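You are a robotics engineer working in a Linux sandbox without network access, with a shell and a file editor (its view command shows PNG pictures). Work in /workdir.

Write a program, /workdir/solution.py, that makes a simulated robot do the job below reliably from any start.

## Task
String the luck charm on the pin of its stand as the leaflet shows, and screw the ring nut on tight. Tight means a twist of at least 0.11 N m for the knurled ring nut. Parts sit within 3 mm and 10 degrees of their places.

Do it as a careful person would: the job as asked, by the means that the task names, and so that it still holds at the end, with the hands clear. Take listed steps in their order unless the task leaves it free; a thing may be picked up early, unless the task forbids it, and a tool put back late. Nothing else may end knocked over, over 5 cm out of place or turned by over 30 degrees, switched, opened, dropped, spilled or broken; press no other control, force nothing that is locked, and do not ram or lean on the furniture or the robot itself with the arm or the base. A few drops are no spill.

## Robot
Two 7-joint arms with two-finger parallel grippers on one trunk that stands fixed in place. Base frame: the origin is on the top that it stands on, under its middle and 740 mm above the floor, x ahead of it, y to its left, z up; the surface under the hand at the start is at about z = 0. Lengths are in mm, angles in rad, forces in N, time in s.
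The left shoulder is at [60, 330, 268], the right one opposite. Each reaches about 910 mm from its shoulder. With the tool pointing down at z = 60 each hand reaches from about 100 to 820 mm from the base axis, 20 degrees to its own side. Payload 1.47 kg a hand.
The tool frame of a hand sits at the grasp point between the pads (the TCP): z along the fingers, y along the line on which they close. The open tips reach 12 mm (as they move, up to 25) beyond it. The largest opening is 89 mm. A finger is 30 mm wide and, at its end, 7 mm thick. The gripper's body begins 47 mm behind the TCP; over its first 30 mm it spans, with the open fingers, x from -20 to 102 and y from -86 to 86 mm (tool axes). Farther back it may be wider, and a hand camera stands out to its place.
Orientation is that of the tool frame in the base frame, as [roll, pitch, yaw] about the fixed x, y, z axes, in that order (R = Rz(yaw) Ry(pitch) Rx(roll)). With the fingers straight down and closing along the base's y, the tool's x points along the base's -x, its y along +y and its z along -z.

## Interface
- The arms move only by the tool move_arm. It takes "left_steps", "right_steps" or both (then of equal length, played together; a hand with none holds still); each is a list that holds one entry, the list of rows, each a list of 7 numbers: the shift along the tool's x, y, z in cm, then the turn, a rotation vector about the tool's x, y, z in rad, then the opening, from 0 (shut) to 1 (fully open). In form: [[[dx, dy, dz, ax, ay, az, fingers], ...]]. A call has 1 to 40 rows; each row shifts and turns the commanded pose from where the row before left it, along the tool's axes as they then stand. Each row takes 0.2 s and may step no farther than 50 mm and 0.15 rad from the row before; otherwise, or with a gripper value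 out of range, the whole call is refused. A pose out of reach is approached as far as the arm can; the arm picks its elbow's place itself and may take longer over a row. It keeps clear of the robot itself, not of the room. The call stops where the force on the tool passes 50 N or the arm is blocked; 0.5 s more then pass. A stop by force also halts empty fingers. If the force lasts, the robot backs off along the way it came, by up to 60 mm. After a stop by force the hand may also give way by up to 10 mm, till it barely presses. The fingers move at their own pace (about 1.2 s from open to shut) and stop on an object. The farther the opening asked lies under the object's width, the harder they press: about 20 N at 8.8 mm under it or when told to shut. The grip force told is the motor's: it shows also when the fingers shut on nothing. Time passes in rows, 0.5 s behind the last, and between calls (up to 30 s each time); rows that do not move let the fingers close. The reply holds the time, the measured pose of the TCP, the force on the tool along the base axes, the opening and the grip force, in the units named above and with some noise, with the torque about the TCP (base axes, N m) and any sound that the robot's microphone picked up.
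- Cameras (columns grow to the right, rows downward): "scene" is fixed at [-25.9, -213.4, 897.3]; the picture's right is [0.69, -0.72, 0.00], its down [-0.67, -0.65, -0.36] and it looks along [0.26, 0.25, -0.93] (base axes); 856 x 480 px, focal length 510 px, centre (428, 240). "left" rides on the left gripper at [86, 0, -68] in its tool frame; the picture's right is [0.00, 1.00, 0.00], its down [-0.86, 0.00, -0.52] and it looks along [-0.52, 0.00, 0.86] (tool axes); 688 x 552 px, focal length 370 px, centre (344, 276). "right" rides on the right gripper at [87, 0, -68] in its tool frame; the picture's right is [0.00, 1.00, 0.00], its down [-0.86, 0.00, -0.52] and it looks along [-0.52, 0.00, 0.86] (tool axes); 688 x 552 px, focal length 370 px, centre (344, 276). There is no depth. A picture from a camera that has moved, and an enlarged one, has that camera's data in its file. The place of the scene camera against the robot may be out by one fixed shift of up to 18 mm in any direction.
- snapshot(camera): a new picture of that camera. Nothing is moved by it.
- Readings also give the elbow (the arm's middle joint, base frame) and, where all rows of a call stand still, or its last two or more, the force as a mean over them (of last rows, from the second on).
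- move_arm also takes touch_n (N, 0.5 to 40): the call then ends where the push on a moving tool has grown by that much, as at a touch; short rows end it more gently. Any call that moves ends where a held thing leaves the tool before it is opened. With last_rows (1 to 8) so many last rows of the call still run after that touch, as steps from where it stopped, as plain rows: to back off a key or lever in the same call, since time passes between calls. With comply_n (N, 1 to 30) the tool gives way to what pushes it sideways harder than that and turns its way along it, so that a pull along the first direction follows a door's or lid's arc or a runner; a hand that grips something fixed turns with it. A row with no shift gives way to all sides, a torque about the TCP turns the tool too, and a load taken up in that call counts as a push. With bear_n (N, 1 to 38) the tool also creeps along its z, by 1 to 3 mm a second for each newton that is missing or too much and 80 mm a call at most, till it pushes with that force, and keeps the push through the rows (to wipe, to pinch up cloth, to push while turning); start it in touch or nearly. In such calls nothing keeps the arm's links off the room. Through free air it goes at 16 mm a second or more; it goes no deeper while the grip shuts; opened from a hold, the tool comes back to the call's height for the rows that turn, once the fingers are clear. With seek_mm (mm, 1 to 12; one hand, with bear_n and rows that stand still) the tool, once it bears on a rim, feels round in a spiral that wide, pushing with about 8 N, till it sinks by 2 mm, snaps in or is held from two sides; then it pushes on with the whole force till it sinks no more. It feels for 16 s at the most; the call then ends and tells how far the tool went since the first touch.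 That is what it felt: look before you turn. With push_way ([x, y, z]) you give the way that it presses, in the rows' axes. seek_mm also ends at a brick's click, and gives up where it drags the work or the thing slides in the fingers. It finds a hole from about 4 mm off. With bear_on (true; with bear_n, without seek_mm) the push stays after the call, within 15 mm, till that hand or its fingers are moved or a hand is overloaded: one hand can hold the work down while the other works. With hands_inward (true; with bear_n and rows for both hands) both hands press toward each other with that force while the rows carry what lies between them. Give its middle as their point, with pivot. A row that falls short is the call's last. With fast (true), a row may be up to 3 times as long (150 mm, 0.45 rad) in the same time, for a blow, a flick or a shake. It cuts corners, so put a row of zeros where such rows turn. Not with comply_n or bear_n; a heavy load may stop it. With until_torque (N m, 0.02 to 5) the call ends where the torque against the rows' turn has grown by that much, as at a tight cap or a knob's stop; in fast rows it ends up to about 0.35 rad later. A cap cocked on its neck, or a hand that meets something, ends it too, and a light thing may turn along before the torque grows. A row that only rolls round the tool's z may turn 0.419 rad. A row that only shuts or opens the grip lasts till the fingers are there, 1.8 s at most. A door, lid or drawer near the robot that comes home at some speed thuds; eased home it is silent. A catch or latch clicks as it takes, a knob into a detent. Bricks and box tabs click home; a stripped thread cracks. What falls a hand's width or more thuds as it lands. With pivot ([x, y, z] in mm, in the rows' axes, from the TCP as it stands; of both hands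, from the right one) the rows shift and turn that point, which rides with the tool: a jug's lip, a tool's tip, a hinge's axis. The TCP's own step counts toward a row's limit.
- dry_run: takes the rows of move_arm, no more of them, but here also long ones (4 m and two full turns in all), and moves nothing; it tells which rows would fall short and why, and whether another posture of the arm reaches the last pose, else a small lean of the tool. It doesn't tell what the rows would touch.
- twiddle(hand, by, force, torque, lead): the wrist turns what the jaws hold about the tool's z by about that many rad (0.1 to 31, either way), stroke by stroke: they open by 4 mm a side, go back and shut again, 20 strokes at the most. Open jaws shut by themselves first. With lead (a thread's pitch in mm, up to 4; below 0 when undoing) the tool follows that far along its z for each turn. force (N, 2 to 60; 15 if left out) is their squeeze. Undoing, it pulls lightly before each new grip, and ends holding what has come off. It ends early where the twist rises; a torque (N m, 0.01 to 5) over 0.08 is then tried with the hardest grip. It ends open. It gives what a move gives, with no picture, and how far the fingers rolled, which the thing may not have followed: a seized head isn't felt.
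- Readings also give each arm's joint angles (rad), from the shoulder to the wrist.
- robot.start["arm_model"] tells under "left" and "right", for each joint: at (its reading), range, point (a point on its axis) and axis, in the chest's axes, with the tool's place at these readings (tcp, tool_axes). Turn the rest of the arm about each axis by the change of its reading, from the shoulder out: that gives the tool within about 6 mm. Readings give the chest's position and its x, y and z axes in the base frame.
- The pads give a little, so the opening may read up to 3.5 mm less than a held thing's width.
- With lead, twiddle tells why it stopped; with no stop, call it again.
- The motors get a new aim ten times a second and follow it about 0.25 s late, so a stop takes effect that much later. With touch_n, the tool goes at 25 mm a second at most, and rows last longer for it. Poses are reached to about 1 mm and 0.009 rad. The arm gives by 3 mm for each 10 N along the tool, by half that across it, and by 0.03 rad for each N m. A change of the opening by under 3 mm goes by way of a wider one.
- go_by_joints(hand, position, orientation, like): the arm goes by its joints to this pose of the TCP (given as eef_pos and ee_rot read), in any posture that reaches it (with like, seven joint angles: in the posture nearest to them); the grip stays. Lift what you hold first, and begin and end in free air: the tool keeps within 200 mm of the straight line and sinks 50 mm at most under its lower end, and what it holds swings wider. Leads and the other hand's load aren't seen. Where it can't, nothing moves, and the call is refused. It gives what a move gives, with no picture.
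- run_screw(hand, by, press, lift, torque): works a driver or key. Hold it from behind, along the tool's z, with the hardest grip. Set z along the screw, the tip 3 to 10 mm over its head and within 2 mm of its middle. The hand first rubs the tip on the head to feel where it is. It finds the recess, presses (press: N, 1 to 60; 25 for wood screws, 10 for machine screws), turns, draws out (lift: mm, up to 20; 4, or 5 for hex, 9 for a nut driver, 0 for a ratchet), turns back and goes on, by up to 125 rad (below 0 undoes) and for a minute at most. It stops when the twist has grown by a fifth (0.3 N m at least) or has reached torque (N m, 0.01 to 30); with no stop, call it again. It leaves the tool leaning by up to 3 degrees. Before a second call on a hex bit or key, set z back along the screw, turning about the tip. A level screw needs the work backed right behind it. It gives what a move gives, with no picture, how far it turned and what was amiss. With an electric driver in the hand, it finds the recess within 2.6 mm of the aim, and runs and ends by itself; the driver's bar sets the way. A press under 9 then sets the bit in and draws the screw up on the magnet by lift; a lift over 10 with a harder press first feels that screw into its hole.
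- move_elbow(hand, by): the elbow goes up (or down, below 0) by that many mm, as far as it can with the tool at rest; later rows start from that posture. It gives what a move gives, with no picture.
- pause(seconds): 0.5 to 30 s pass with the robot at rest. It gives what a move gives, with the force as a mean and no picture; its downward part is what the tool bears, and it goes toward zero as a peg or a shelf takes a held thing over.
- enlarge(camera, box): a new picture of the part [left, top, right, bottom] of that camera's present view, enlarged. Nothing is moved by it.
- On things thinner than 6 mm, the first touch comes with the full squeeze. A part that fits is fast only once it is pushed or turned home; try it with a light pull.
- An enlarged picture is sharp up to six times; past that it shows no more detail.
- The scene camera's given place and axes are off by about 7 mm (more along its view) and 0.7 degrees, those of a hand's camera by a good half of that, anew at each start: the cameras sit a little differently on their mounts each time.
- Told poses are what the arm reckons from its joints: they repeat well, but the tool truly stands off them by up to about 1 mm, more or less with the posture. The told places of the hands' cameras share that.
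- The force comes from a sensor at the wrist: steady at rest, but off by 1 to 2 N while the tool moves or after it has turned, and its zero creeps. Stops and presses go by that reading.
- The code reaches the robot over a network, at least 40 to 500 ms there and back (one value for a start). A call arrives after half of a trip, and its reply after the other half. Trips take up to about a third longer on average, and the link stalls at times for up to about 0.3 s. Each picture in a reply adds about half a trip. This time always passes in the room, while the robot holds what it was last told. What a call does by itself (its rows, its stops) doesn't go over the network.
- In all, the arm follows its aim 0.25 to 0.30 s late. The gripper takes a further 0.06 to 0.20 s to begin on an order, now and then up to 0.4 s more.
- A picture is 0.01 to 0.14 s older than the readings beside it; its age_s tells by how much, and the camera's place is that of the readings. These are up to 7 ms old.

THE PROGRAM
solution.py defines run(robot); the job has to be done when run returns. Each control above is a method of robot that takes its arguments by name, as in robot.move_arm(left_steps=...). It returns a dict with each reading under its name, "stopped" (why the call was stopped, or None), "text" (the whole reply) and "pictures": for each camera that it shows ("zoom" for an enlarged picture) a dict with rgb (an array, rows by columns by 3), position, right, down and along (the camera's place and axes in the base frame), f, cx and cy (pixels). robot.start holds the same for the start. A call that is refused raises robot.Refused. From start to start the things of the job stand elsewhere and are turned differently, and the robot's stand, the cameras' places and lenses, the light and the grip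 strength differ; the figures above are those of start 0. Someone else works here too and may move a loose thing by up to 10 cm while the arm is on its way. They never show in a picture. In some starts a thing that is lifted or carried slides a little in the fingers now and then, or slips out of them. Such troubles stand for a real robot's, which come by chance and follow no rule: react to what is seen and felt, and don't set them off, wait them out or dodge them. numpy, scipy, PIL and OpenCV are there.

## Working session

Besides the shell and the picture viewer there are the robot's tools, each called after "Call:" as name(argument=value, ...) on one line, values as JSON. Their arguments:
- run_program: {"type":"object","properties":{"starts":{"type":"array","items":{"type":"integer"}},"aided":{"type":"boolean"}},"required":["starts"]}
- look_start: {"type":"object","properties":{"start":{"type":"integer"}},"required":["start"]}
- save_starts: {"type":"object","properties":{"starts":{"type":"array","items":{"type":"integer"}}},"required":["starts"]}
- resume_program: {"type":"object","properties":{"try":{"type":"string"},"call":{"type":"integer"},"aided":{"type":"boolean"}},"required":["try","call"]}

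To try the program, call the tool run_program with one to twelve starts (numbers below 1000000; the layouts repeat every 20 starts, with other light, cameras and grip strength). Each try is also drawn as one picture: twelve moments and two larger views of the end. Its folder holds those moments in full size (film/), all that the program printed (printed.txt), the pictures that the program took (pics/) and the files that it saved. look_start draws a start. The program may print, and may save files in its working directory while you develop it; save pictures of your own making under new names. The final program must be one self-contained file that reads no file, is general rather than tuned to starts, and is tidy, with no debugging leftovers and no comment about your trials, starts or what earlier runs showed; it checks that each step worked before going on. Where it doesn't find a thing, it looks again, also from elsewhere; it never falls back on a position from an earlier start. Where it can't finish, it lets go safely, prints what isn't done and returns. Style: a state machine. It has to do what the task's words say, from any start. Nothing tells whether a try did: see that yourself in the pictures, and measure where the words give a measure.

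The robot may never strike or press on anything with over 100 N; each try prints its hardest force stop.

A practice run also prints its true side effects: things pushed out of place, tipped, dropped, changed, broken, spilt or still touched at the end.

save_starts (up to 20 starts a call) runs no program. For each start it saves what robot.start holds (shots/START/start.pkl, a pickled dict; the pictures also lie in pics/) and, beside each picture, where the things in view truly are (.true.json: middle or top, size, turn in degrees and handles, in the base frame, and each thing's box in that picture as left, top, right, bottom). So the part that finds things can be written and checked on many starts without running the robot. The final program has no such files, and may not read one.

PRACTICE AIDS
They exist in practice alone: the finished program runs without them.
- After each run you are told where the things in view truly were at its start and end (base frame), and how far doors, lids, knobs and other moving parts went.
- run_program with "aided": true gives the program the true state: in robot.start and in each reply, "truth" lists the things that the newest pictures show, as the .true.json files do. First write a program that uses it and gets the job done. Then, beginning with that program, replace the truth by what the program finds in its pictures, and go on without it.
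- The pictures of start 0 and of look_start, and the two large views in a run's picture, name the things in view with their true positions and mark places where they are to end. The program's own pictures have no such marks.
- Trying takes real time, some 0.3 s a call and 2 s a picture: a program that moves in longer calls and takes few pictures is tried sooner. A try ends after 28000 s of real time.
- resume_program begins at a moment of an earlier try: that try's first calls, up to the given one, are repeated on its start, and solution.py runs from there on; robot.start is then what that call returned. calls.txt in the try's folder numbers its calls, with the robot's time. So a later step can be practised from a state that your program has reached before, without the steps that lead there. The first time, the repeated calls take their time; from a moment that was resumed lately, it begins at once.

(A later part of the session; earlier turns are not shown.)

Call:
run_program(starts=[12,15,7,10], aided=true)

```text
start 12: the program ran to its end; ended at 858 s after 567 calls; force stops 0; side effects: none; picture: runs/009_start12/film.png
truly, at the start (base frame, mm): stringing stand middle [296.0, -56.0, 106.0], turned -95.0 degrees; rosewood bead middle [266.0, 142.0, 9.0], turned -92.0 degrees; large brass coin middle [335.0, -200.0, 19.0], turned -90.0 degrees; jade disc middle [405.0, -200.0, 23.0], turned -90.0 degrees; lacquer bead middle [410.0, 274.0, 13.0], turned -74.0 degrees; jade disc middle [405.0, -275.0, 23.0], turned -90.0 degrees; large brass coin middle [335.0, -275.0, 19.0], turned -90.0 degrees; porcelain bead middle [258.0, 59.0, 9.0], turned -85.0 degrees; knurled ring nut middle [356.0, -397.0, 19.0], turned 20.0 degrees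; amber bead middle [405.0, 70.0, 18.0], turned -90.0 degrees; luck charm leaflet middle [566.0, -48.0, 133.0], turned -87.0 degrees; bead board middle [370.0, 135.0, 4.0], turned -90.0 degrees; onyx bead middle [335.0, 200.0, 17.0], turned -90.0 degrees; coin board middle [370.0, -265.0, 11.0], turned -90.0 degrees
truly, at the end (base frame, mm): stringing stand middle [296.0, -56.0, 106.0], turned -95.0 degrees; rosewood bead middle [296.0, -56.0, 127.0], turned -150.0 degrees; large brass coin middle [296.0, -56.0, 137.0], turned -65.0 degrees; jade disc middle [296.0, -56.0, 143.0], turned -54.0 degrees; lacquer bead middle [296.0, -56.0, 160.0], turned -119.0 degrees; jade disc middle [295.0, -56.0, 178.0], turned -52.0 degrees; large brass coin middle [295.0, -56.0, 183.0], turned -52.0 degrees; porcelain bead middle [295.0, -56.0, 193.0], turned -138.0 degrees; knurled ring nut middle [470.0, -192.0, 11.0], turned -152.0 degrees; onyx bead middle [335.0, 200.0, 17.0], turned -90.0 degrees; amber bead middle [405.0, 70.0, 18.0], turned -90.0 degrees; luck charm leaflet middle [566.0, -48.0, 133.0], turned -87.0 degrees; bead board middle [370.0, 135.0, 4.0], turned -90.0 degrees; coin board middle [371.0, -265.0, 11.0], turned -90.0 degrees

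start 15: the program ran to its end; ended at 929 s after 594 calls; force stops 0; side effects: none; picture: runs/009_start15/film.png
truly, at the start (base frame, mm): stringing stand middle [293.0, -63.0, 106.0], turned -88.0 degrees; rosewood bead middle [206.0, 109.0, 9.0], turned 176.0 degrees; large brass coin middle [285.0, -200.0, 19.0], turned -90.0 degrees; jade disc middle [355.0, -200.0, 23.0], turned -90.0 degrees; lacquer bead middle [224.0, 187.0, 13.0], turned 67.0 degrees; jade disc middle [355.0, -275.0, 23.0], turned -90.0 degrees; large brass coin middle [285.0, -275.0, 19.0], turned -90.0 degrees; porcelain bead middle [364.0, 265.0, 9.0], turned -169.0 degrees; knurled ring nut middle [226.0, -433.0, 19.0], turned -65.0 degrees; luck charm leaflet middle [518.0, -116.0, 133.0], turned -88.0 degrees; amber bead middle [355.0, 70.0, 18.0], turned -90.0 degrees; coin board middle [320.0, -265.0, 11.0], turned -90.0 degrees; bead board middle [320.0, 135.0, 4.0], turned -90.0 degrees; onyx bead middle [285.0, 200.0, 17.0], turned -90.0 degrees
truly, at the end (base frame, mm): stringing stand middle [293.0, -63.0, 106.0], turned -88.0 degrees; large brass coin middle [293.0, -62.0, 137.0], turned -64.0 degrees; jade disc middle [293.0, -63.0, 143.0], turned -53.0 degrees; lacquer bead middle [293.0, -63.0, 160.0], turned 68.0 degrees; jade disc middle [293.0, -63.0, 178.0], turned -53.0 degrees; large brass coin middle [293.0, -63.0, 183.0], turned -35.0 degrees; porcelain bead middle [293.0, -62.0, 193.0], turned 142.0 degrees; knurled ring nut middle [48.0, 19.0, 8.0], turned 82.0 degrees; luck charm leaflet middle [518.0, -116.0, 133.0], turned -88.0 degrees; onyx bead middle [285.0, 200.0, 17.0], turned -90.0 degrees; amber bead middle [355.0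, 70.0, 18.0], turned -90.0 degrees; bead board middle [320.0, 135.0, 4.0], turned -90.0 degrees; coin board middle [320.0, -265.0, 11.0], turned -90.0 degrees

start 7: the program crashed; ended at 615 s after 312 calls; force stops 0; side effects: ch red is still touched; picture: runs/009_start7/film.png
truly, at the start (base frame, mm): stringing stand middle [189.0, -124.0, 106.0], turned -93.0 degrees; large brass coin middle [185.0, -250.0, 19.0], turned -90.0 degrees; jade disc middle [255.0, -250.0, 23.0], turned -90.0 degrees; lacquer bead middle [337.0, 164.0, 13.0], turned 123.0 degrees; jade disc middle [255.0, -325.0, 23.0], turned -90.0 degrees; large brass coin middle [185.0, -325.0, 19.0], turned -90.0 degrees; porcelain bead middle [317.0, 248.0, 9.0], turned -9.0 degrees; knurled ring nut middle [272.0, -403.0, 27.0], turned 141.0 degrees; luck charm leaflet middle [419.0, -108.0, 133.0], turned -91.0 degrees; amber bead middle [238.0, 34.0, 18.0], turned -90.0 degrees; bead board middle [203.0, 99.0, 4.0], turned -90.0 degrees; coin board middle [220.0, -315.0, 11.0], turned -90.0 degrees; onyx bead middle [168.0, 164.0, 17.0], turned -90.0 degrees
truly, at the end (base frame, mm): stringing stand middle [189.0, -124.0, 106.0], turned -93.0 degrees; rosewood bead middle [189.0, -124.0, 127.0], turned -165.0 degrees; large brass coin middle [189.0, -124.0, 137.0], turned -77.0 degrees; jade disc middle [189.0, -124.0, 143.0], turned -48.0 degrees; lacquer bead middle [299.0, 337.0, 291.0], turned -40.0 degrees; jade disc middle [255.0, -325.0, 23.0], turned -90.0 degrees; large brass coin middle [185.0, -325.0, 19.0], turned -90.0 degrees; porcelain bead middle [317.0, 248.0, 9.0], turned -9.0 degrees; knurled ring nut middle [272.0, -403.0, 27.0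], turned 141.0 degrees; coin board middle [220.0, -315.0, 11.0], turned -90.0 degrees; luck charm leaflet middle [419.0, -108.0, 133.0], turned -91.0 degrees; onyx bead middle [168.0, 164.0, 17.0], turned -90.0 degrees; bead board middle [203.0, 99.0, 4.0], turned -90.0 degrees; amber bead middle [238.0, 34.0, 18.0], turned -90.0 degrees
Traceback (most recent call last):
  File "solution.py", line 1215, in run
    try: _run(_Proxy(robot))
         ~~~~^^^^^^^^^^^^^^^
  File "solution.py", line 1144, in run
    Job(robot).run()
    ~~~~~~~~~~~~~~^^
  File "solution.py", line 916, in run
    state = getattr(self, state.name.lower())()
  File "solution.py", line 993, in carry
    arm.travel(self.pin_stations()[0])
    ~~~~~~~~~~^^^^^^^^^^^^^^^^^^^^^^^^
  File "solution.py", line 776, in travel
    self._go_by_joints(above(goal), joints)
    ~~~~~~~~~~~~~~~~~~^^^^^^^^^^^^^^^^^^^^^
  File "solution.py", line 779, in _go_by_joints
    reply = self.robot.go_by_joints(hand=self.name, position=goal.place.tolist(), like=joints.tolist(),
  File "solution.py", line 1200, in call
    try: r = getattr(s._r, name)(**k)
             ~~~~~~~~~~~~~~~~~~~^^^^^
Refused: it found no way there; nothing moved

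start 10: the program crashed; ended at 66 s after 34 calls; force stops 0; side effects: none; picture: runs/009_start10/film.png
truly, at the start (base frame, mm): stringing stand middle [152.0, -15.0, 106.0], turned 18.0 degrees; rosewood bead middle [165.0, 300.0, 9.0], turned 19.0 degrees; large brass coin middle [185.0, -150.0, 19.0], turned -90.0 degrees; jade disc middle [255.0, -150.0, 23.0], turned -90.0 degrees; lacquer bead middle [207.0, 386.0, 13.0], turned 40.0 degrees; jade disc middle [255.0, -225.0, 23.0], turned -90.0 degrees; large brass coin middle [185.0, -225.0, 19.0], turned -90.0 degrees; porcelain bead middle [305.0, 320.0, 9.0], turned 79.0 degrees; knurled ring nut middle [139.0, -203.0, 19.0], turned 102.0 degrees; luck charm leaflet middle [415.0, -10.0, 133.0], turned -91.0 degrees; amber bead middle [255.0, 120.0, 18.0], turned -90.0 degrees; coin board middle [220.0, -215.0, 11.0], turned -90.0 degrees; bead board middle [220.0, 185.0, 4.0], turned -90.0 degrees; onyx bead middle [185.0, 250.0, 17.0], turned -90.0 degrees
truly, at the end (base frame, mm): stringing stand middle [152.0, -15.0, 106.0], turned 18.0 degrees; rosewood bead middle [165.0, 300.0, 9.0], turned 19.0 degrees; large brass coin middle [185.0, -150.0, 19.0], turned -90.0 degrees; jade disc middle [255.0, -150.0, 23.0], turned -90.0 degrees; lacquer bead middle [207.0, 386.0, 13.0], turned 40.0 degrees; jade disc middle [255.0, -225.0, 23.0], turned -90.0 degrees; large brass coin middle [185.0, -225.0, 19.0], turned -90.0 degrees; porcelain bead middle [305.0, 320.0, 9.0], turned 79.0 degrees; knurled ring nut middle [139.0, -203.0, 19.0], turned 102.0 degrees; onyx bead middle [185.0, 250.0, 17.0], turned -90.0 degrees; bead board middle [220.0, 185.0, 4.0], turned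 -90.0 degrees; coin board middle [220.0, -215.0, 11.0], turned -90.0 degrees; amber bead middle [255.0, 120.0, 18.0], turned -90.0 degrees; luck charm leaflet middle [415.0, -10.0, 133.0], turned -91.0 degrees
Traceback (most recent call last):
  File "solution.py", line 1215, in run
    try: _run(_Proxy(robot))
         ~~~~^^^^^^^^^^^^^^^
  File "solution.py", line 1144, in run
    Job(robot).run()
    ~~~~~~~~~~~~~~^^
  File "solution.py", line 916, in run
    state = getattr(self, state.name.lower())()
  File "solution.py", line 959, in approach
    arm.travel(tool)
    ~~~~~~~~~~^^^^^^
  File "solution.py", line 776, in travel
    self._go_by_joints(above(goal), joints)
    ~~~~~~~~~~~~~~~~~~^^^^^^^^^^^^^^^^^^^^^
  File "solution.py", line 779, in _go_by_joints
    reply = self.robot.go_by_joints(hand=self.name, position=goal.place.tolist(), like=joints.tolist(),
  File "solution.py", line 1200, in call
    try: r = getattr(s._r, name)(**k)
             ~~~~~~~~~~~~~~~~~~~^^^^^
Refused: it found no way there; nothing moved
```

```bash
cd /workdir && ls && wc -l src/* && cat mk.sh && cat src/a_base.py src/b_camera.py
```

```text
ba0.py
col.py
dist.py
explib.py
geo.py
leaf.py
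lg.py
lib.py
mk.sh
mont.py
pics
prof.py
runs
shots
solution.py
src
start0
t_ik.py
t_loose.py
t_map.py
t_opt.py
t_pin.py
t_plan.py
t_prof.py
tr.py
v
  100 src/a_base.py
  184 src/b_camera.py
  171 src/c_shape.py
  160 src/d_scene.py
  167 src/e_arm.py
   85 src/f_grasp.py
  277 src/g_job.py
   30 src/x_cap.py
   20 src/x_data.py
   42 src/z_log.py
 1236 total
#!/bin/bash
cd /workdir
cat src/[a-h]_*.py > lib.py; echo "
def DEBUG(*a): print(*[round(float(x),2) if isinstance(x,(float,np.floating)) else x for x in a])" >> lib.py
cat lib.py $1 src/z_log.py > solution.py
"""String the luck charm on the pin of its stand and screw the ring nut on tight.

The job is a state machine (class Job).  Both hand cameras survey the table and calibrate their own
mounts from the overlap of their pictures.  Each part is then measured from near by, picked up,
measured again in the fingers together with the tip of the pin, and lowered over the pin with a force
guard.  Lengths are in mm, angles in rad, places in the base frame unless a name says otherwise.
"""
from dataclasses import dataclass
from enum import Enum, auto
from functools import cached_property
from itertools import combinations, product

import cv2
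import numpy as np
from scipy.optimize import least_squares
from scipy.spatial.transform import Rotation

# --------------------------------------------------------------------------------------- geometry

UP = np.array([0.0, 0.0, 1.0])
FINGERS_DOWN = np.diag([-1.0, 1.0, -1.0])


def unit(vector):
    return vector / np.linalg.norm(vector, axis=-1, keepdims=True)


def turn(rotation_vector):
    return Rotation.from_rotvec(rotation_vector).as_matrix()


def turn_vector(matrix):
    return Rotation.from_matrix(matrix).as_rotvec()


def angle_between(a, b):
    return np.arctan2(np.linalg.norm(np.cross(a, b)), a @ b)


def swing(a, b):
    """The shortest rotation that takes the direction a to the direction b."""
    axis = np.cross(a, b)
    return turn(axis * angle_between(a, b) / max(np.linalg.norm(axis), 1e-12))


def tool_axes(yaw, pitch=0.0):
    """Fingers down, the camera looking toward `yaw`; a pitch above zero raises the camera."""
    return turn(yaw * UP) @ FINGERS_DOWN @ turn([0.0, pitch, 0.0])


def yaw_of(axes):
    """The yaw of a tool orientation, as tool_axes takes it."""
    return np.arctan2(-axes[0, 1], axes[1, 1])


def at_height(point, z):
    return np.array([point[0], point[1], z], float)


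def level_distance(a, b):
    return np.hypot(a[0] - b[0], a[1] - b[1])


def meeting_point(origins, targets):
    """Where the rays from the origins through the targets come nearest to each other, and by how much they miss it."""
    across = [np.eye(3) - np.outer(ray, ray) for ray in unit(np.subtract(targets, origins))]
    point = np.linalg.solve(sum(across), sum(a @ origin for a, origin in zip(across, origins)))
    return point, max(np.linalg.norm(a @ (point - origin)) for a, origin in zip(across, origins))


def ramp(value, zero, one):
    return np.clip((value - zero) / (one - zero), 0.0, 1.0)


@dataclass
class Pose:
    """A place and an orientation (the columns of `axes`)."""
    place: np.ndarray
    axes: np.ndarray

    def __matmul__(self, other):
        return Pose(self.place + self.axes @ other.place, self.axes @ other.axes)

    def inverse(self):
        return Pose(-self.axes.T @ self.place, self.axes.T)

    def apply(self, points):
        return np.asarray(points) @ self.axes.T + self.place

    def shifted(self, by):
        return Pose(self.place + by, self.axes)

    @property
    def axis(self):
        return self.axes[:, 2]


class Trouble(Exception):
    """A step that has not worked."""


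# ---------------------------------------------------------------------------------------- cameras

TABLE_TINT = np.array([0.87, 1.0, 0.92])    # the green mat, where white paper is neutral

# Hue (degrees: from, to) and least saturation of each material.
PAINTS = {
    "rosewood": (13.0, 33.0, 0.30),
    "lacquer": (-15.0, 13.0, 0.40),
    "porcelain": (200.0, 245.0, 0.25),
    "jade": (115.0, 165.0, 0.25),
    "brass": (34.0, 68.0, 0.35),
}
GREYS = {"slate": 1.15, "onyx": 0.8}        # the lightest that each gets, as a multiple of the mat


class Camera:
    """What is learnt about a hand camera: its colour cast and the error of its told mount."""

    def __init__(self):
        self.balance = np.ones(3)
        self.error = Pose(np.zeros(3), np.eye(3))
        self.offset = np.zeros(3)       # between its told places and those of the tool

    def learn_colours(self, views):
        """The mat fills most of a survey picture and is its greenest large area."""
        pixels = np.concatenate([view.rgb[:300:4, ::4].reshape(-1, 3) for view in views]) + 1.0
        green = pixels[:, 1] / np.sqrt(pixels[:, 0] * pixels[:, 2])
        low, high = np.percentile(green, [10, 80])
        mat = pixels[abs(green - high) < 0.5 * (high - low)]
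        self.balance = TABLE_TINT / np.median(mat / mat[:, 1:2], axis=0)

    def learn_mount(self, views):
        """Finds the mount for which the rays of matching picture features meet."""
        matcher = cv2.BFMatcher()
        pairs = []
        for a, b in combinations(views, 2):
            if min(len(a.features[0]), len(b.features[0])) < 8:
                continue
            if np.linalg.norm(a.told.place - b.told.place) < 15.0:
                continue
            good = [(best.queryIdx, best.trainIdx)
                    for best, second in matcher.knnMatch(a.features[1], b.features[1], 2)
                    if best.distance < 0.7 * second.distance]
            if good:
                in_a, in_b = np.transpose(good)
                pairs.append((a, b, a.features[0][in_a], b.features[0][in_b]))
        if not pairs:
            raise Trouble("the pictures of a hand camera have nothing in common")

        def misses(x):
            error, found = Pose(x[:3], turn(x[3:])), []
            for a, b, rays_a, rays_b in pairs:
                pose_a, pose_b = a.told @ error, b.told @ error
                rays_b = rays_b @ pose_b.axes.T
                plane_a = np.cross(pose_b.place - pose_a.place, rays_a @ pose_a.axes.T)
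                plane_b = np.cross(pose_b.place - pose_a.place, rays_b)
                found.append(a.f * (plane_a * rays_b).sum(1) / np.sqrt((plane_a ** 2 + plane_b ** 2).sum(1)))
            return np.concatenate(found)

        x = np.zeros(6)
        for pixels in (4.0, 1.0, 0.4):
            x = least_squares(misses, x, loss="cauchy", f_scale=pixels, x_scale=[1.0] * 3 + [0.003] * 3).x
        if np.sum(abs(misses(x)) < 0.5) < 100 or np.linalg.norm(x[:3]) > 30.0:
            raise Trouble("a hand camera could not be calibrated")
        self.error = Pose(x[:3], turn(x[3:]))
        self.offset = np.linalg.lstsq(np.vstack([np.hstack([view.tool.axes, np.eye(3)]) for view in views]),
                                      np.concatenate([view.tool.place - view.told.place for view in views]),
                                      rcond=None)[0][3:]


class View:
    """One picture of a hand camera, with the pose of the tool when it was taken."""

    def __init__(self, picture, camera, tool, opening):
        self.rgb = np.asarray(picture["rgb"], np.uint8)
        self.camera = camera
        axes = np.column_stack([picture["right"], picture["down"], picture["along"]])
        self.told = Pose(np.array(picture["position"], float), turn(turn_vector(axes)))
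        self.tool = tool
        self.opening = opening
        self.f = float(picture["f"])
        self.centre = np.array([picture["cx"], picture["cy"]], float) - 0.5
        self._likeness = {}

    @property
    def pose(self):
        return self.told.shifted(self.camera.offset) @ self.camera.error

    def project(self, points):
        local = self.pose.inverse().apply(points)
        return self.centre + self.f * local[..., :2] / np.maximum(local[..., 2:], 1.0)

    def local_rays(self, pixels):
        flat = (np.asarray(pixels, float) - self.centre) / self.f
        return unit(np.concatenate([flat, np.ones(flat.shape[:-1] + (1,))], -1))

    def on_plane(self, pixels, point, normal=UP):
        pose = self.pose
        rays = self.local_rays(pixels) @ pose.axes.T
        return pose.place + rays * np.asarray((point - pose.place) @ normal / (rays @ normal))[..., None]

    def scale(self, point):
        """Pixels to the mm at that point."""
        return self.f / max(self.pose.inverse().apply(point)[2], 1.0)

    def sample(self, image, points, outside=0.0):
        """The values of an image of this view at points in the room."""
        return sample(image, self.project(points), outside)

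    def cover(self, solids):
        """A mask of the pixels that the convex solids (each a cloud of points) take up."""
        mask = np.zeros(self.rgb.shape[:2], np.uint8)
        for solid in solids:
            corners = np.clip(self.project(solid), -8000, 8000).round().astype(np.int32)
            cv2.fillConvexPoly(mask, cv2.convexHull(corners), 1)
        return mask

    @cached_property
    def fingers(self):
        """A generous mask of the hand's own fingers."""
        inner = self.opening / 2 - 3.0
        solids = [self.tool.apply(list(product((-17, 17), side * np.array([inner, inner + thick]), (-50, end))))
                  for side in (-1, 1) for thick, end in ((17, 27), (40, -18))]
        return self.cover(solids)

    @cached_property
    def features(self):
        grey = cv2.cvtColor(self.rgb, cv2.COLOR_RGB2GRAY)
        sift = cv2.SIFT_create(nfeatures=900, contrastThreshold=0.02)
        spots, looks = sift.detectAndCompute(grey, 1 - self.fingers)
        pixels = np.reshape([spot.pt for spot in spots], (-1, 2)) - 0.25     # SIFT's own offset
        return self.local_rays(pixels), looks

    @cached_property
    def colour(self):
        return cv2.GaussianBlur((self.rgb * self.camera.balance).astype(np.float32), (0, 0), 0.8)

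    @cached_property
    def hsv(self):
        hsv = cv2.cvtColor(self.colour, cv2.COLOR_RGB2HSV)
        hsv[..., 0] = (hsv[..., 0] + 60.0) % 360.0 - 60.0
        return hsv

    @cached_property
    def tone(self):
        return np.sqrt(self.colour)

    @cached_property
    def darkness(self):
        return -np.log(self.colour.mean(2) + 5.0)

    @cached_property
    def mat_value(self):
        """How light the mat is, which tells the exposure."""
        mat = self.likeness("mat") > 0.5
        return np.median(self.hsv[..., 2][mat] if mat.any() else self.hsv[..., 2])

    def likeness(self, paint):
        """For each pixel, from 0 to 1: how much it looks like that material."""
        if paint not in self._likeness:
            hue, saturation, value = np.moveaxis(self.hsv, -1, 0)
            if paint in PAINTS:
                first, last, least = PAINTS[paint]
                like = (ramp(hue, first - 3, first + 3) * ramp(hue, last + 3, last - 3)
                        * ramp(saturation, least - 0.07, least + 0.07) * ramp(saturation * value, 4.0, 9.0))
            elif paint in GREYS:
                like = ((1 - self.likeness("mat")) * ramp(saturation, 0.3, 0.2)
                        * ramp(value / self.mat_value / GREYS[paint], 1.1, 0.9))
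            else:
                red, green, blue = np.moveaxis(cv2.blur(self.colour, (3, 3)) + 1.0, -1, 0)
                like = ramp(green / np.sqrt(red * blue), 1.04, 1.08) * ramp(saturation, 0.28, 0.22)
            self._likeness[paint] = like.astype(np.float32)
        return self._likeness[paint]


def sample(image, pixels, outside=0.0):
    """Interpolated values of an image at an array of (column, row)."""
    grid = np.asarray(pixels, np.float32)
    grid = grid.reshape(-1, grid.shape[-2] if grid.ndim > 1 else 1, 2)
    values = cv2.remap(image, grid, None, cv2.INTER_LINEAR, borderMode=cv2.BORDER_CONSTANT,
                       borderValue=(outside,) * 3)
    return values.reshape(np.shape(pixels)[:-1] + image.shape[2:])
```

```bash
cd /workdir && cat src/g_job.py src/x_cap.py src/z_log.py
```

```text
# ---------------------------------------------------------------------------------------- the job

# Where a hand takes its survey pictures: x, y toward its own side, roll of the last joint, pitch.
SURVEY_STATIONS = ((300, 330, 0.7, 0.3), (300, 130, 0.7, 0.0), (280, 30, 1.0, 0.5),
                   (320, 120, 2.4, 0.5), (350, 230, 3.6, 0.4), (300, 330, 4.9, 0.5))
# Where the hole is tried, about the measured tip of the pin: along the tool's x and y.
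PROBES = ((0, 0), (1.8, 0), (-1.8, 0), (0, 1.8), (0, -1.8), (3.6, 0), (-3.6, 0))
TIGHT = 0.11            # N m, what the task asks of the nut
TIGHTENING = 0.16       # N m, what the wrist is told to give
THREAD_PITCH = 0.7


class State(Enum):
    SURVEY = auto()
    APPROACH = auto()
    PICK = auto()
    CARRY = auto()
    THREAD = auto()
    INSPECT = auto()
    TIGHTEN = auto()
    RECOVER = auto()
    WITHDRAW = auto()
    DONE = auto()


class Job:
    """The state machine: each state is a method that returns the next state or raises Trouble."""

    def __init__(self, robot):
        self.robot = robot
        self.arms = [Arm(robot, "right"), Arm(robot, "left")]
        self.arm = self.arms[0]     # the arm at work
        self.scene = None
        self.troubles = 0
        self.strung = 0             # how many parts are known to be on the pin
        self.part = None            # the part that is being fetched
        self.grasp = None
        self.failed_grasps = []
        self.held = None            # the pose of that part in the tool frame, while it is held
        self.pin = None             # the tip of the pin, as the arm at work has measured it

    def run(self):
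        state = State.SURVEY
        while state is not State.DONE:
            DEBUG("STATE", state.name, self.shape.name)
            self.robot.tag = state.name + " " + self.shape.name
            try:
                state = getattr(self, state.name.lower())()
            except Trouble as trouble:
                DEBUG("TROUBLE", trouble)
                self.troubles += 1
                if self.troubles > 3:
                    raise
                state = State.SURVEY

    @property
    def shape(self):
        return LEAFLET_ORDER[self.strung]

    # States

    def survey(self):
        """Both hands look over the table."""
        views = []
        for arm in self.arms:
            self.park(arm)
        for arm in self.arms:
            own = []
            for x, y, roll, pitch in SURVEY_STATIONS:
                arm.travel(arm.pose_at([x, arm.side * y, TRAVEL_Z], roll, pitch))
                own.append(arm.look())
            if self.scene is None:
                arm.camera.learn_colours(own)
                arm.camera.learn_mount(own)
                DEBUG(arm.name, arm.camera.balance, arm.camera.error.place, turn_vector(arm.camera.error.axes) * 1000)
            views += own
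        self.scene = Scene(views, LEAFLET_ORDER[self.strung:] + (AMBER, ONYX))
        return State.APPROACH if self.held is None or self.arm.width < self.shape.width - 6 else State.CARRY

    def approach(self):
        """The open hand goes to just above the next part, and measures it."""
        parts = [part for part in self.scene.parts if part.shape is self.shape]
        if not parts:
            raise Trouble(f"no {self.shape.name} is to be seen")
        self.part = part = min(parts, key=lambda part: self.scene.stand.gap(part.pose.place))
        self.grasp = plan_grasp(part, self.scene, self.arms, self.failed_grasps)
        DEBUG("grasp", self.grasp.arm.name, part.pose.place, yaw_of(self.grasp.axes), np.arcsin(self.grasp.axes[2, 0]), self.grasp.offset, self.grasp.cost)
        arm = self.work_with(self.grasp.arm)
        floor = self.scene.floor(part.pose.place)
        tool = self.grasp.tool(part, floor)
        arm.travel(tool)
        arm.opening = part.shape.width + SLACK
        if not arm.can_go(tool):
            self.failed_grasps.append(self.grasp)
            return State.APPROACH
        for height in (170.0, 50.0):
            arm.move(self.grasp.tool(part, floor).shifted(height * UP), touch_n=10.0)
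            self.measure_loose()
        return State.PICK

    def pick(self):
        """The fingers go down round the part, shut and lift it."""
        arm, part = self.arm, self.part
        tool = self.grasp.tool(part, self.scene.floor(part.pose.place))
        arm.move(tool.shifted(42.0 * UP))
        arm.move(tool.shifted(6.0 * UP), touch_n=6.0)
        arm.move(tool, step=1.5, touch_n=4.0)
        view = arm.look_closely(part.pose.place, part.shape.width / 2 + 14.0)
        arm.grip(part.shape.width - SQUEEZE)
        if not -4.5 < arm.width - part.shape.width < 2.0:
            raise Trouble(f"the fingers have not shut on the {part.shape.name}")
        self.held = arm.tool.inverse() @ part.pose
        DEBUG("expected", self.held.place, self.held.axis)
        self.scene.parts.remove(part)
        arm.move(arm.tool.shifted(20.0 * UP), step=4.0)
        arm.rise()
        self.measure_held()
        return State.CARRY

    def carry(self):
        """The part goes to the stand, where the hand measures the tip of the pin from two sides."""
        arm = self.arm
        self.pin = at_height(self.scene.stand.pose.place, PIN_Z)
        self.yaw = self.plan_yaw()
        arm.travel(self.pin_stations()[0])
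        self.pin = self.find_pin()
        return State.THREAD

    def thread(self):
        """The hole feels for the pin; then the part goes down it and is let go."""
        arm, shape = self.arm, self.shape
        seat = COLLAR_Z + sum(below.foot + below.top for below in LEAFLET_ORDER[:self.strung]) - PIN_Z
        arm.move(self.over_pin(25.0))
        for probe in PROBES:
            self.measure_held()
            aside = tool_axes(self.yaw) @ [*probe, 0.0]
            for height in (9.0, 6.0, 3.5):
                arm.move(self.over_pin(height).shifted(aside), step=6.0)
                DEBUG("miss", arm.tool.place - self.over_pin(height).shifted(aside).place, turn_vector(arm.tool.axes.T @ self.over_pin(height).axes) * 1000)
            arm.look_closely(self.pin, 30)
            arm.feel(arm.tool.shifted(-10.0 * UP), 5.0, 0.6)
            depth = self.over_pin(0.0).place[2] - arm.tool.place[2]
            DEBUG("depth", depth)
            arm.look_closely(self.pin, 30)
            if depth > 4.0 or shape is NUT:
                break
            arm.move(arm.tool.shifted(8.0 * UP))
        else:
            raise Trouble(f"the {shape.name} does not go on the pin")
        if shape is NUT:
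            return State.TIGHTEN
        lowest = arm.tool.apply(hand_points(shape.width)[0][:60])[:, 2].min() - self.pin[2]
        room = (arm.tool.inverse().apply(self.pin)[2] + 42.0) / -arm.tool.axes[2, 2]
        way = min(-seat - depth, lowest - seat - 2.0, room)
        if way > 1.0:
            arm.feel(arm.tool.shifted(-way * UP), 5.0, 2.0)
        arm.look()
        arm.grip(shape.width + SLACK)
        self.held = None
        return State.INSPECT

    def inspect(self):
        arm = self.arm
        arm.move(Pose(at_height(arm.tool.place, 260), arm.tool.axes))
        arm.grip(FULL_OPENING)
        arm.look_closely([self.pin, at_height(self.pin, COLLAR_Z)], 25.0)
        self.strung += 1
        self.failed_grasps = []
        return State.APPROACH

    def tighten(self):
        arm = self.arm
        for _ in range(3):
            reply = self.robot.twiddle(hand=arm.name, by=25.0, force=15.0, torque=TIGHTENING, lead=THREAD_PITCH)
            arm.read(reply)
            arm.look_closely(self.pin, 35)
            if reply["stopped"]:
                break
        return State.WITHDRAW

    def withdraw(self):
        self.arm.grip(60)
        self.arm.rise()
        return State.DONE

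    # Steps that the states share

    def park(self, arm):
        out = max(abs(arm.linkage.shoulder[1]), arm.side * self.scene.stand.pose.place[1] + 330.0 if self.scene else 0.0)
        spot = arm.pose_at([300.0, arm.side * out, TRAVEL_Z], 0.7, 0.3)
        if np.linalg.norm(arm.tool.place - spot.place) > 10.0:
            arm.travel(spot)

    def work_with(self, arm):
        self.arm = arm
        self.park(next(other for other in self.arms if other is not arm))
        return arm

    def over_pin(self, height, yaw=None):
        """The pose of the tool at which the held part stands upright, so high over the tip of the pin."""
        axes = tool_axes(self.yaw if yaw is None else yaw) @ swing(self.held.axis, -UP)
        return Pose(self.pin + (height + self.shape.foot) * UP - axes @ self.held.place, axes)

    def plan_yaw(self):
        """A yaw at which the hand has room at the pin, as near as can be to how it stands."""
        arm = self.arm
        hand, obstacles = hand_points(50.0), self.scene.obstacles()[:2]
        for roll in sorted(np.arange(1.2, 5.3, 0.4), key=lambda roll: abs(roll - np.pi - arm.joints[6])):
            yaw = arm.linkage.bearing(self.pin) + arm.side * roll
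            tool = self.over_pin(-70.0, yaw)
            if (roominess(tool, hand, obstacles) >= 1.0 and arm.linkage.solve(tool, tuck=0.0) is not None
                    and arm.linkage.solve(above(tool)) is not None):
                return yaw
        raise Trouble(f"the {arm.name} hand has no room at the pin")

    def pin_stations(self, yaw=None):
        """Poses on either side of the pin from which the camera sees its tip clear of what is strung."""
        over = self.over_pin(22.0, yaw)
        across = (50.0 + 60.0 * max(0.0, over.axes[2, 0])) * over.axes[:, 1]
        return [over.shifted(at_height(share * across, lift)) for share, lift in ((1, 0), (-1, 0), (-0.7, 8), (0.7, 8))]

    def find_pin(self):
        """Takes pictures of the tip until two of them, one from each side, agree on its place."""
        arm, sightings = self.arm, []
        for station in self.pin_stations():
            arm.move(station)
            view = arm.look_closely(self.pin - 4.0 * UP, 16.0)
            tip, sure = best_fit(PIN_TIP, [Pose(self.pin, np.eye(3))], view, 9.0, (2.0, 2.0, 0.1, 0.003, 0.003, 0.003), view.pose.axes)
            DEBUG("pin", tip.place, sure)
            if sure < 0.6:
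                continue
            for origin, target in sightings:
                if np.linalg.norm(origin - view.pose.place) > 50.0:
                    pin, miss = meeting_point([origin, view.pose.place], [target, tip.place])
                    DEBUG("PIN", pin, miss)
                    if miss < 0.4 and abs(pin[2] - PIN_Z) < 5.0:
                        return pin
            sightings.append((view.pose.place, tip.place))
        raise Trouble("the pin is not where it was")

    def measure_loose(self):
        """Finds how the part lies, from above it."""
        part, shape = self.part, self.shape
        view = self.arm.look_closely(part.pose.place + shape.top / 2 * UP, shape.width / 2 + 22.0)
        floor, best = self.scene.floor(part.pose.place), (None, 0.0)
        for tilt in (0.0, 0.45, np.pi / 2):
            guesses = [Pose(part.pose.place, axes) for axes in resting_attitudes(shape, tilt)]
            give = 0.15 if tilt else 0.001
            pose, sure = best_fit(shape, guesses, view, 10.0, (3.0, 3.0, 3.0, give, give, 0.3))
            DEBUG("seen", tilt, pose.place, pose.axis, sure)
            if sure > best[1] + 0.1:
                best = (pose, sure)
            if sure > 0.75:
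                break
        pose, sure = best
        if sure < 0.38:
            raise Trouble(f"the {shape.name} is not where it was")
        below = pose.place[2] - pose.apply(shape.solids[0])[:, 2].min()
        if shape in (COIN, JADE) and floor == BOARD_SIZE[2] and pose.place[2] - below > (floor + PEG_Z) / 2:
            floor = PEG_Z
        part.pose = Pose(view.on_plane(view.project(pose.place), (floor + max(below, shape.foot)) * UP), pose.axes)

    def measure_held(self):
        """Finds how the part sits in the fingers."""
        arm, shape = self.arm, self.shape
        if arm.width < shape.width - 6.0:
            raise Trouble(f"the {shape.name} has slipped out of the fingers")
        guess = arm.tool @ self.held
        view = arm.look_closely(guess.apply([[0, 0, -shape.foot], [0, 0, shape.top]]), shape.width / 2 + 6.0)
        pose, sure = best_fit(shape, [guess], view, 6.0, (3.0, 3.0, 3.0, 0.05, 0.1, 0.3), arm.tool.axes)
        self.held = arm.tool.inverse() @ pose
        DEBUG("held", self.held.place, self.held.axis, sure)


def run(robot):
    Job(robot).run()

_thread, _pick = Job.thread, Job.pick
def pick(self):
    arm = self.arm; home = arm.tool; self.robot.tag = 'SIDE ' + self.shape.name
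    P = [home.shifted(s * 45 * home.axes[:, 1]) for s in (1, -1)]
    if all(roominess(p, hand_points(arm.width), self.scene.obstacles()) > 0.5 for p in P):
        for p in P: arm.move(p); arm.look_closely(self.part.pose.place + self.shape.top / 2 * UP, 30)
        arm.move(home)
    self.robot.tag = 'PICK ' + self.shape.name
    return _pick(self)
def thread(self):
    arm = self.arm
    arm.move(self.over_pin(22.0)); self.robot.tag = 'CAP ' + self.shape.name
    if self.shape is not NUT:
        for off in (0, 0.8, -0.8, 1.6, -1.6):
            self.measure_held()
            aside = tool_axes(self.yaw) @ [off, 0, 0.0]
            for height in (8.0, 5.0, 2.5): arm.move(self.over_pin(height).shifted(aside), step=6.0)
            f0 = arm.force; opt = dict(comply_n=1.0) if self.strung >= 4 else {}
            st = arm.play(arm.rows(arm.tool.shifted(-8.5 * UP), 0.6) + arm.still(3), touch_n=6.0, **opt)
            d = (arm.tool.place - self.over_pin(0).place) @ tool_axes(self.yaw)
            DEBUG('CAP', off, 'stop' if st else 'in', d, (arm.force - f0) @ tool_axes(self.yaw))
            if st:
                arm.play(arm.rows(arm.tool.shifted(-1.2 * UP), 0.6) + arm.still(3))
                DEBUG('CAP press', (arm.tool.place - self.over_pin(0).place) @ tool_axes(self.yaw), (arm.force - f0) @ tool_axes(self.yaw))
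            arm.move(arm.tool.shifted(14 * UP), step=4)
    self.robot.tag = 'THREAD ' + self.shape.name
    return _thread(self)
Job.thread, Job.pick = thread, pick
PROBES = ((0, 0), (0.9, 0), (-0.9, 0), (1.8, 0), (-1.8, 0), (0, 1), (0, -1), (2.7, 0), (-2.7, 0))


# ---- development logging (not part of the final program)
import pickle as _pk, time as _time, builtins as _bi
_out = open("out.txt", "w")
_T0 = _time.time()
def print(*a):
    _out.write(" ".join(map(str, a)) + "\n"); _out.flush()
np.set_printoptions(precision=2, suppress=True, linewidth=200)
class _Proxy:
    def __init__(s, r):
        s._r = r; s.start = r.start; s.Refused = r.Refused; s.n = 0; s.T = {}; s._note(r.start); s.w = {'left': 88.7, 'right': 88.7}
        s.f = open('log.pkl', 'wb'); s.tag = ''
        _pk.dump(('start', {}, s._strip(r.start), ''), s.f)
    def _strip(s, r):
        r = dict(r); r['pictures'] = {k: dict(p, rgb=cv2.imencode('.png', p['rgb'], [cv2.IMWRITE_PNG_COMPRESSION, 1])[1]) for k, p in r.get('pictures', {}).items()}
        return r
    def _note(s, r):
        n = {}
        for t in r.get('truth') or []: n.setdefault(t['name'], []).append(t)
        s.T.update(n)
    def __getattr__(s, name):
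        def call(**k):
            try: r = getattr(s._r, name)(**k)
            except Exception as e:
                print('   !', name, 'refused', e); raise
            s.n += 1; s._note(r)
            _pk.dump((name, k, s._strip(r), s.tag), s.f); s.f.flush()
            h = k.get('hand') or ('left' if 'left_steps' in k else 'right')
            o = {a: b for a, b in k.items() if 'steps' not in a and a not in ('hand','position','orientation','like','box')}
            if 'clock' in r and name not in ('snapshot', 'enlarge'):
                extra = [l for l in r['text'].split('\n') if not l.startswith(('left_', 'right_', 'clock', 'chest', 'head pan')) and 'joints allow' not in l and 'so far' not in l]
                print('   #%d %.0fs' % (s.n, r['clock']), name, h[0], len(k.get(h + '_steps', [[]])[0]), o or '', r[h + '_eef_pos'], 'F', r[h + '_ft_force'], 'T', r[h + '_wrist_torque'][2], 'w', r[h + '_width'], r[h + '_grip_force'], np.round(r[h + '_joint angles'], 1), extra or '')
            else: print('   #%d' % s.n, name, o or '', r['text'] if name == 'dry_run' else '')
            return r
        return call
_run = run
def run(robot):
    try: _run(_Proxy(robot))
    except Exception:
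        import traceback; print(traceback.format_exc()); raise
    print('real time', round(_time.time() - _T0), 'cpu', round(_time.process_time()))
```

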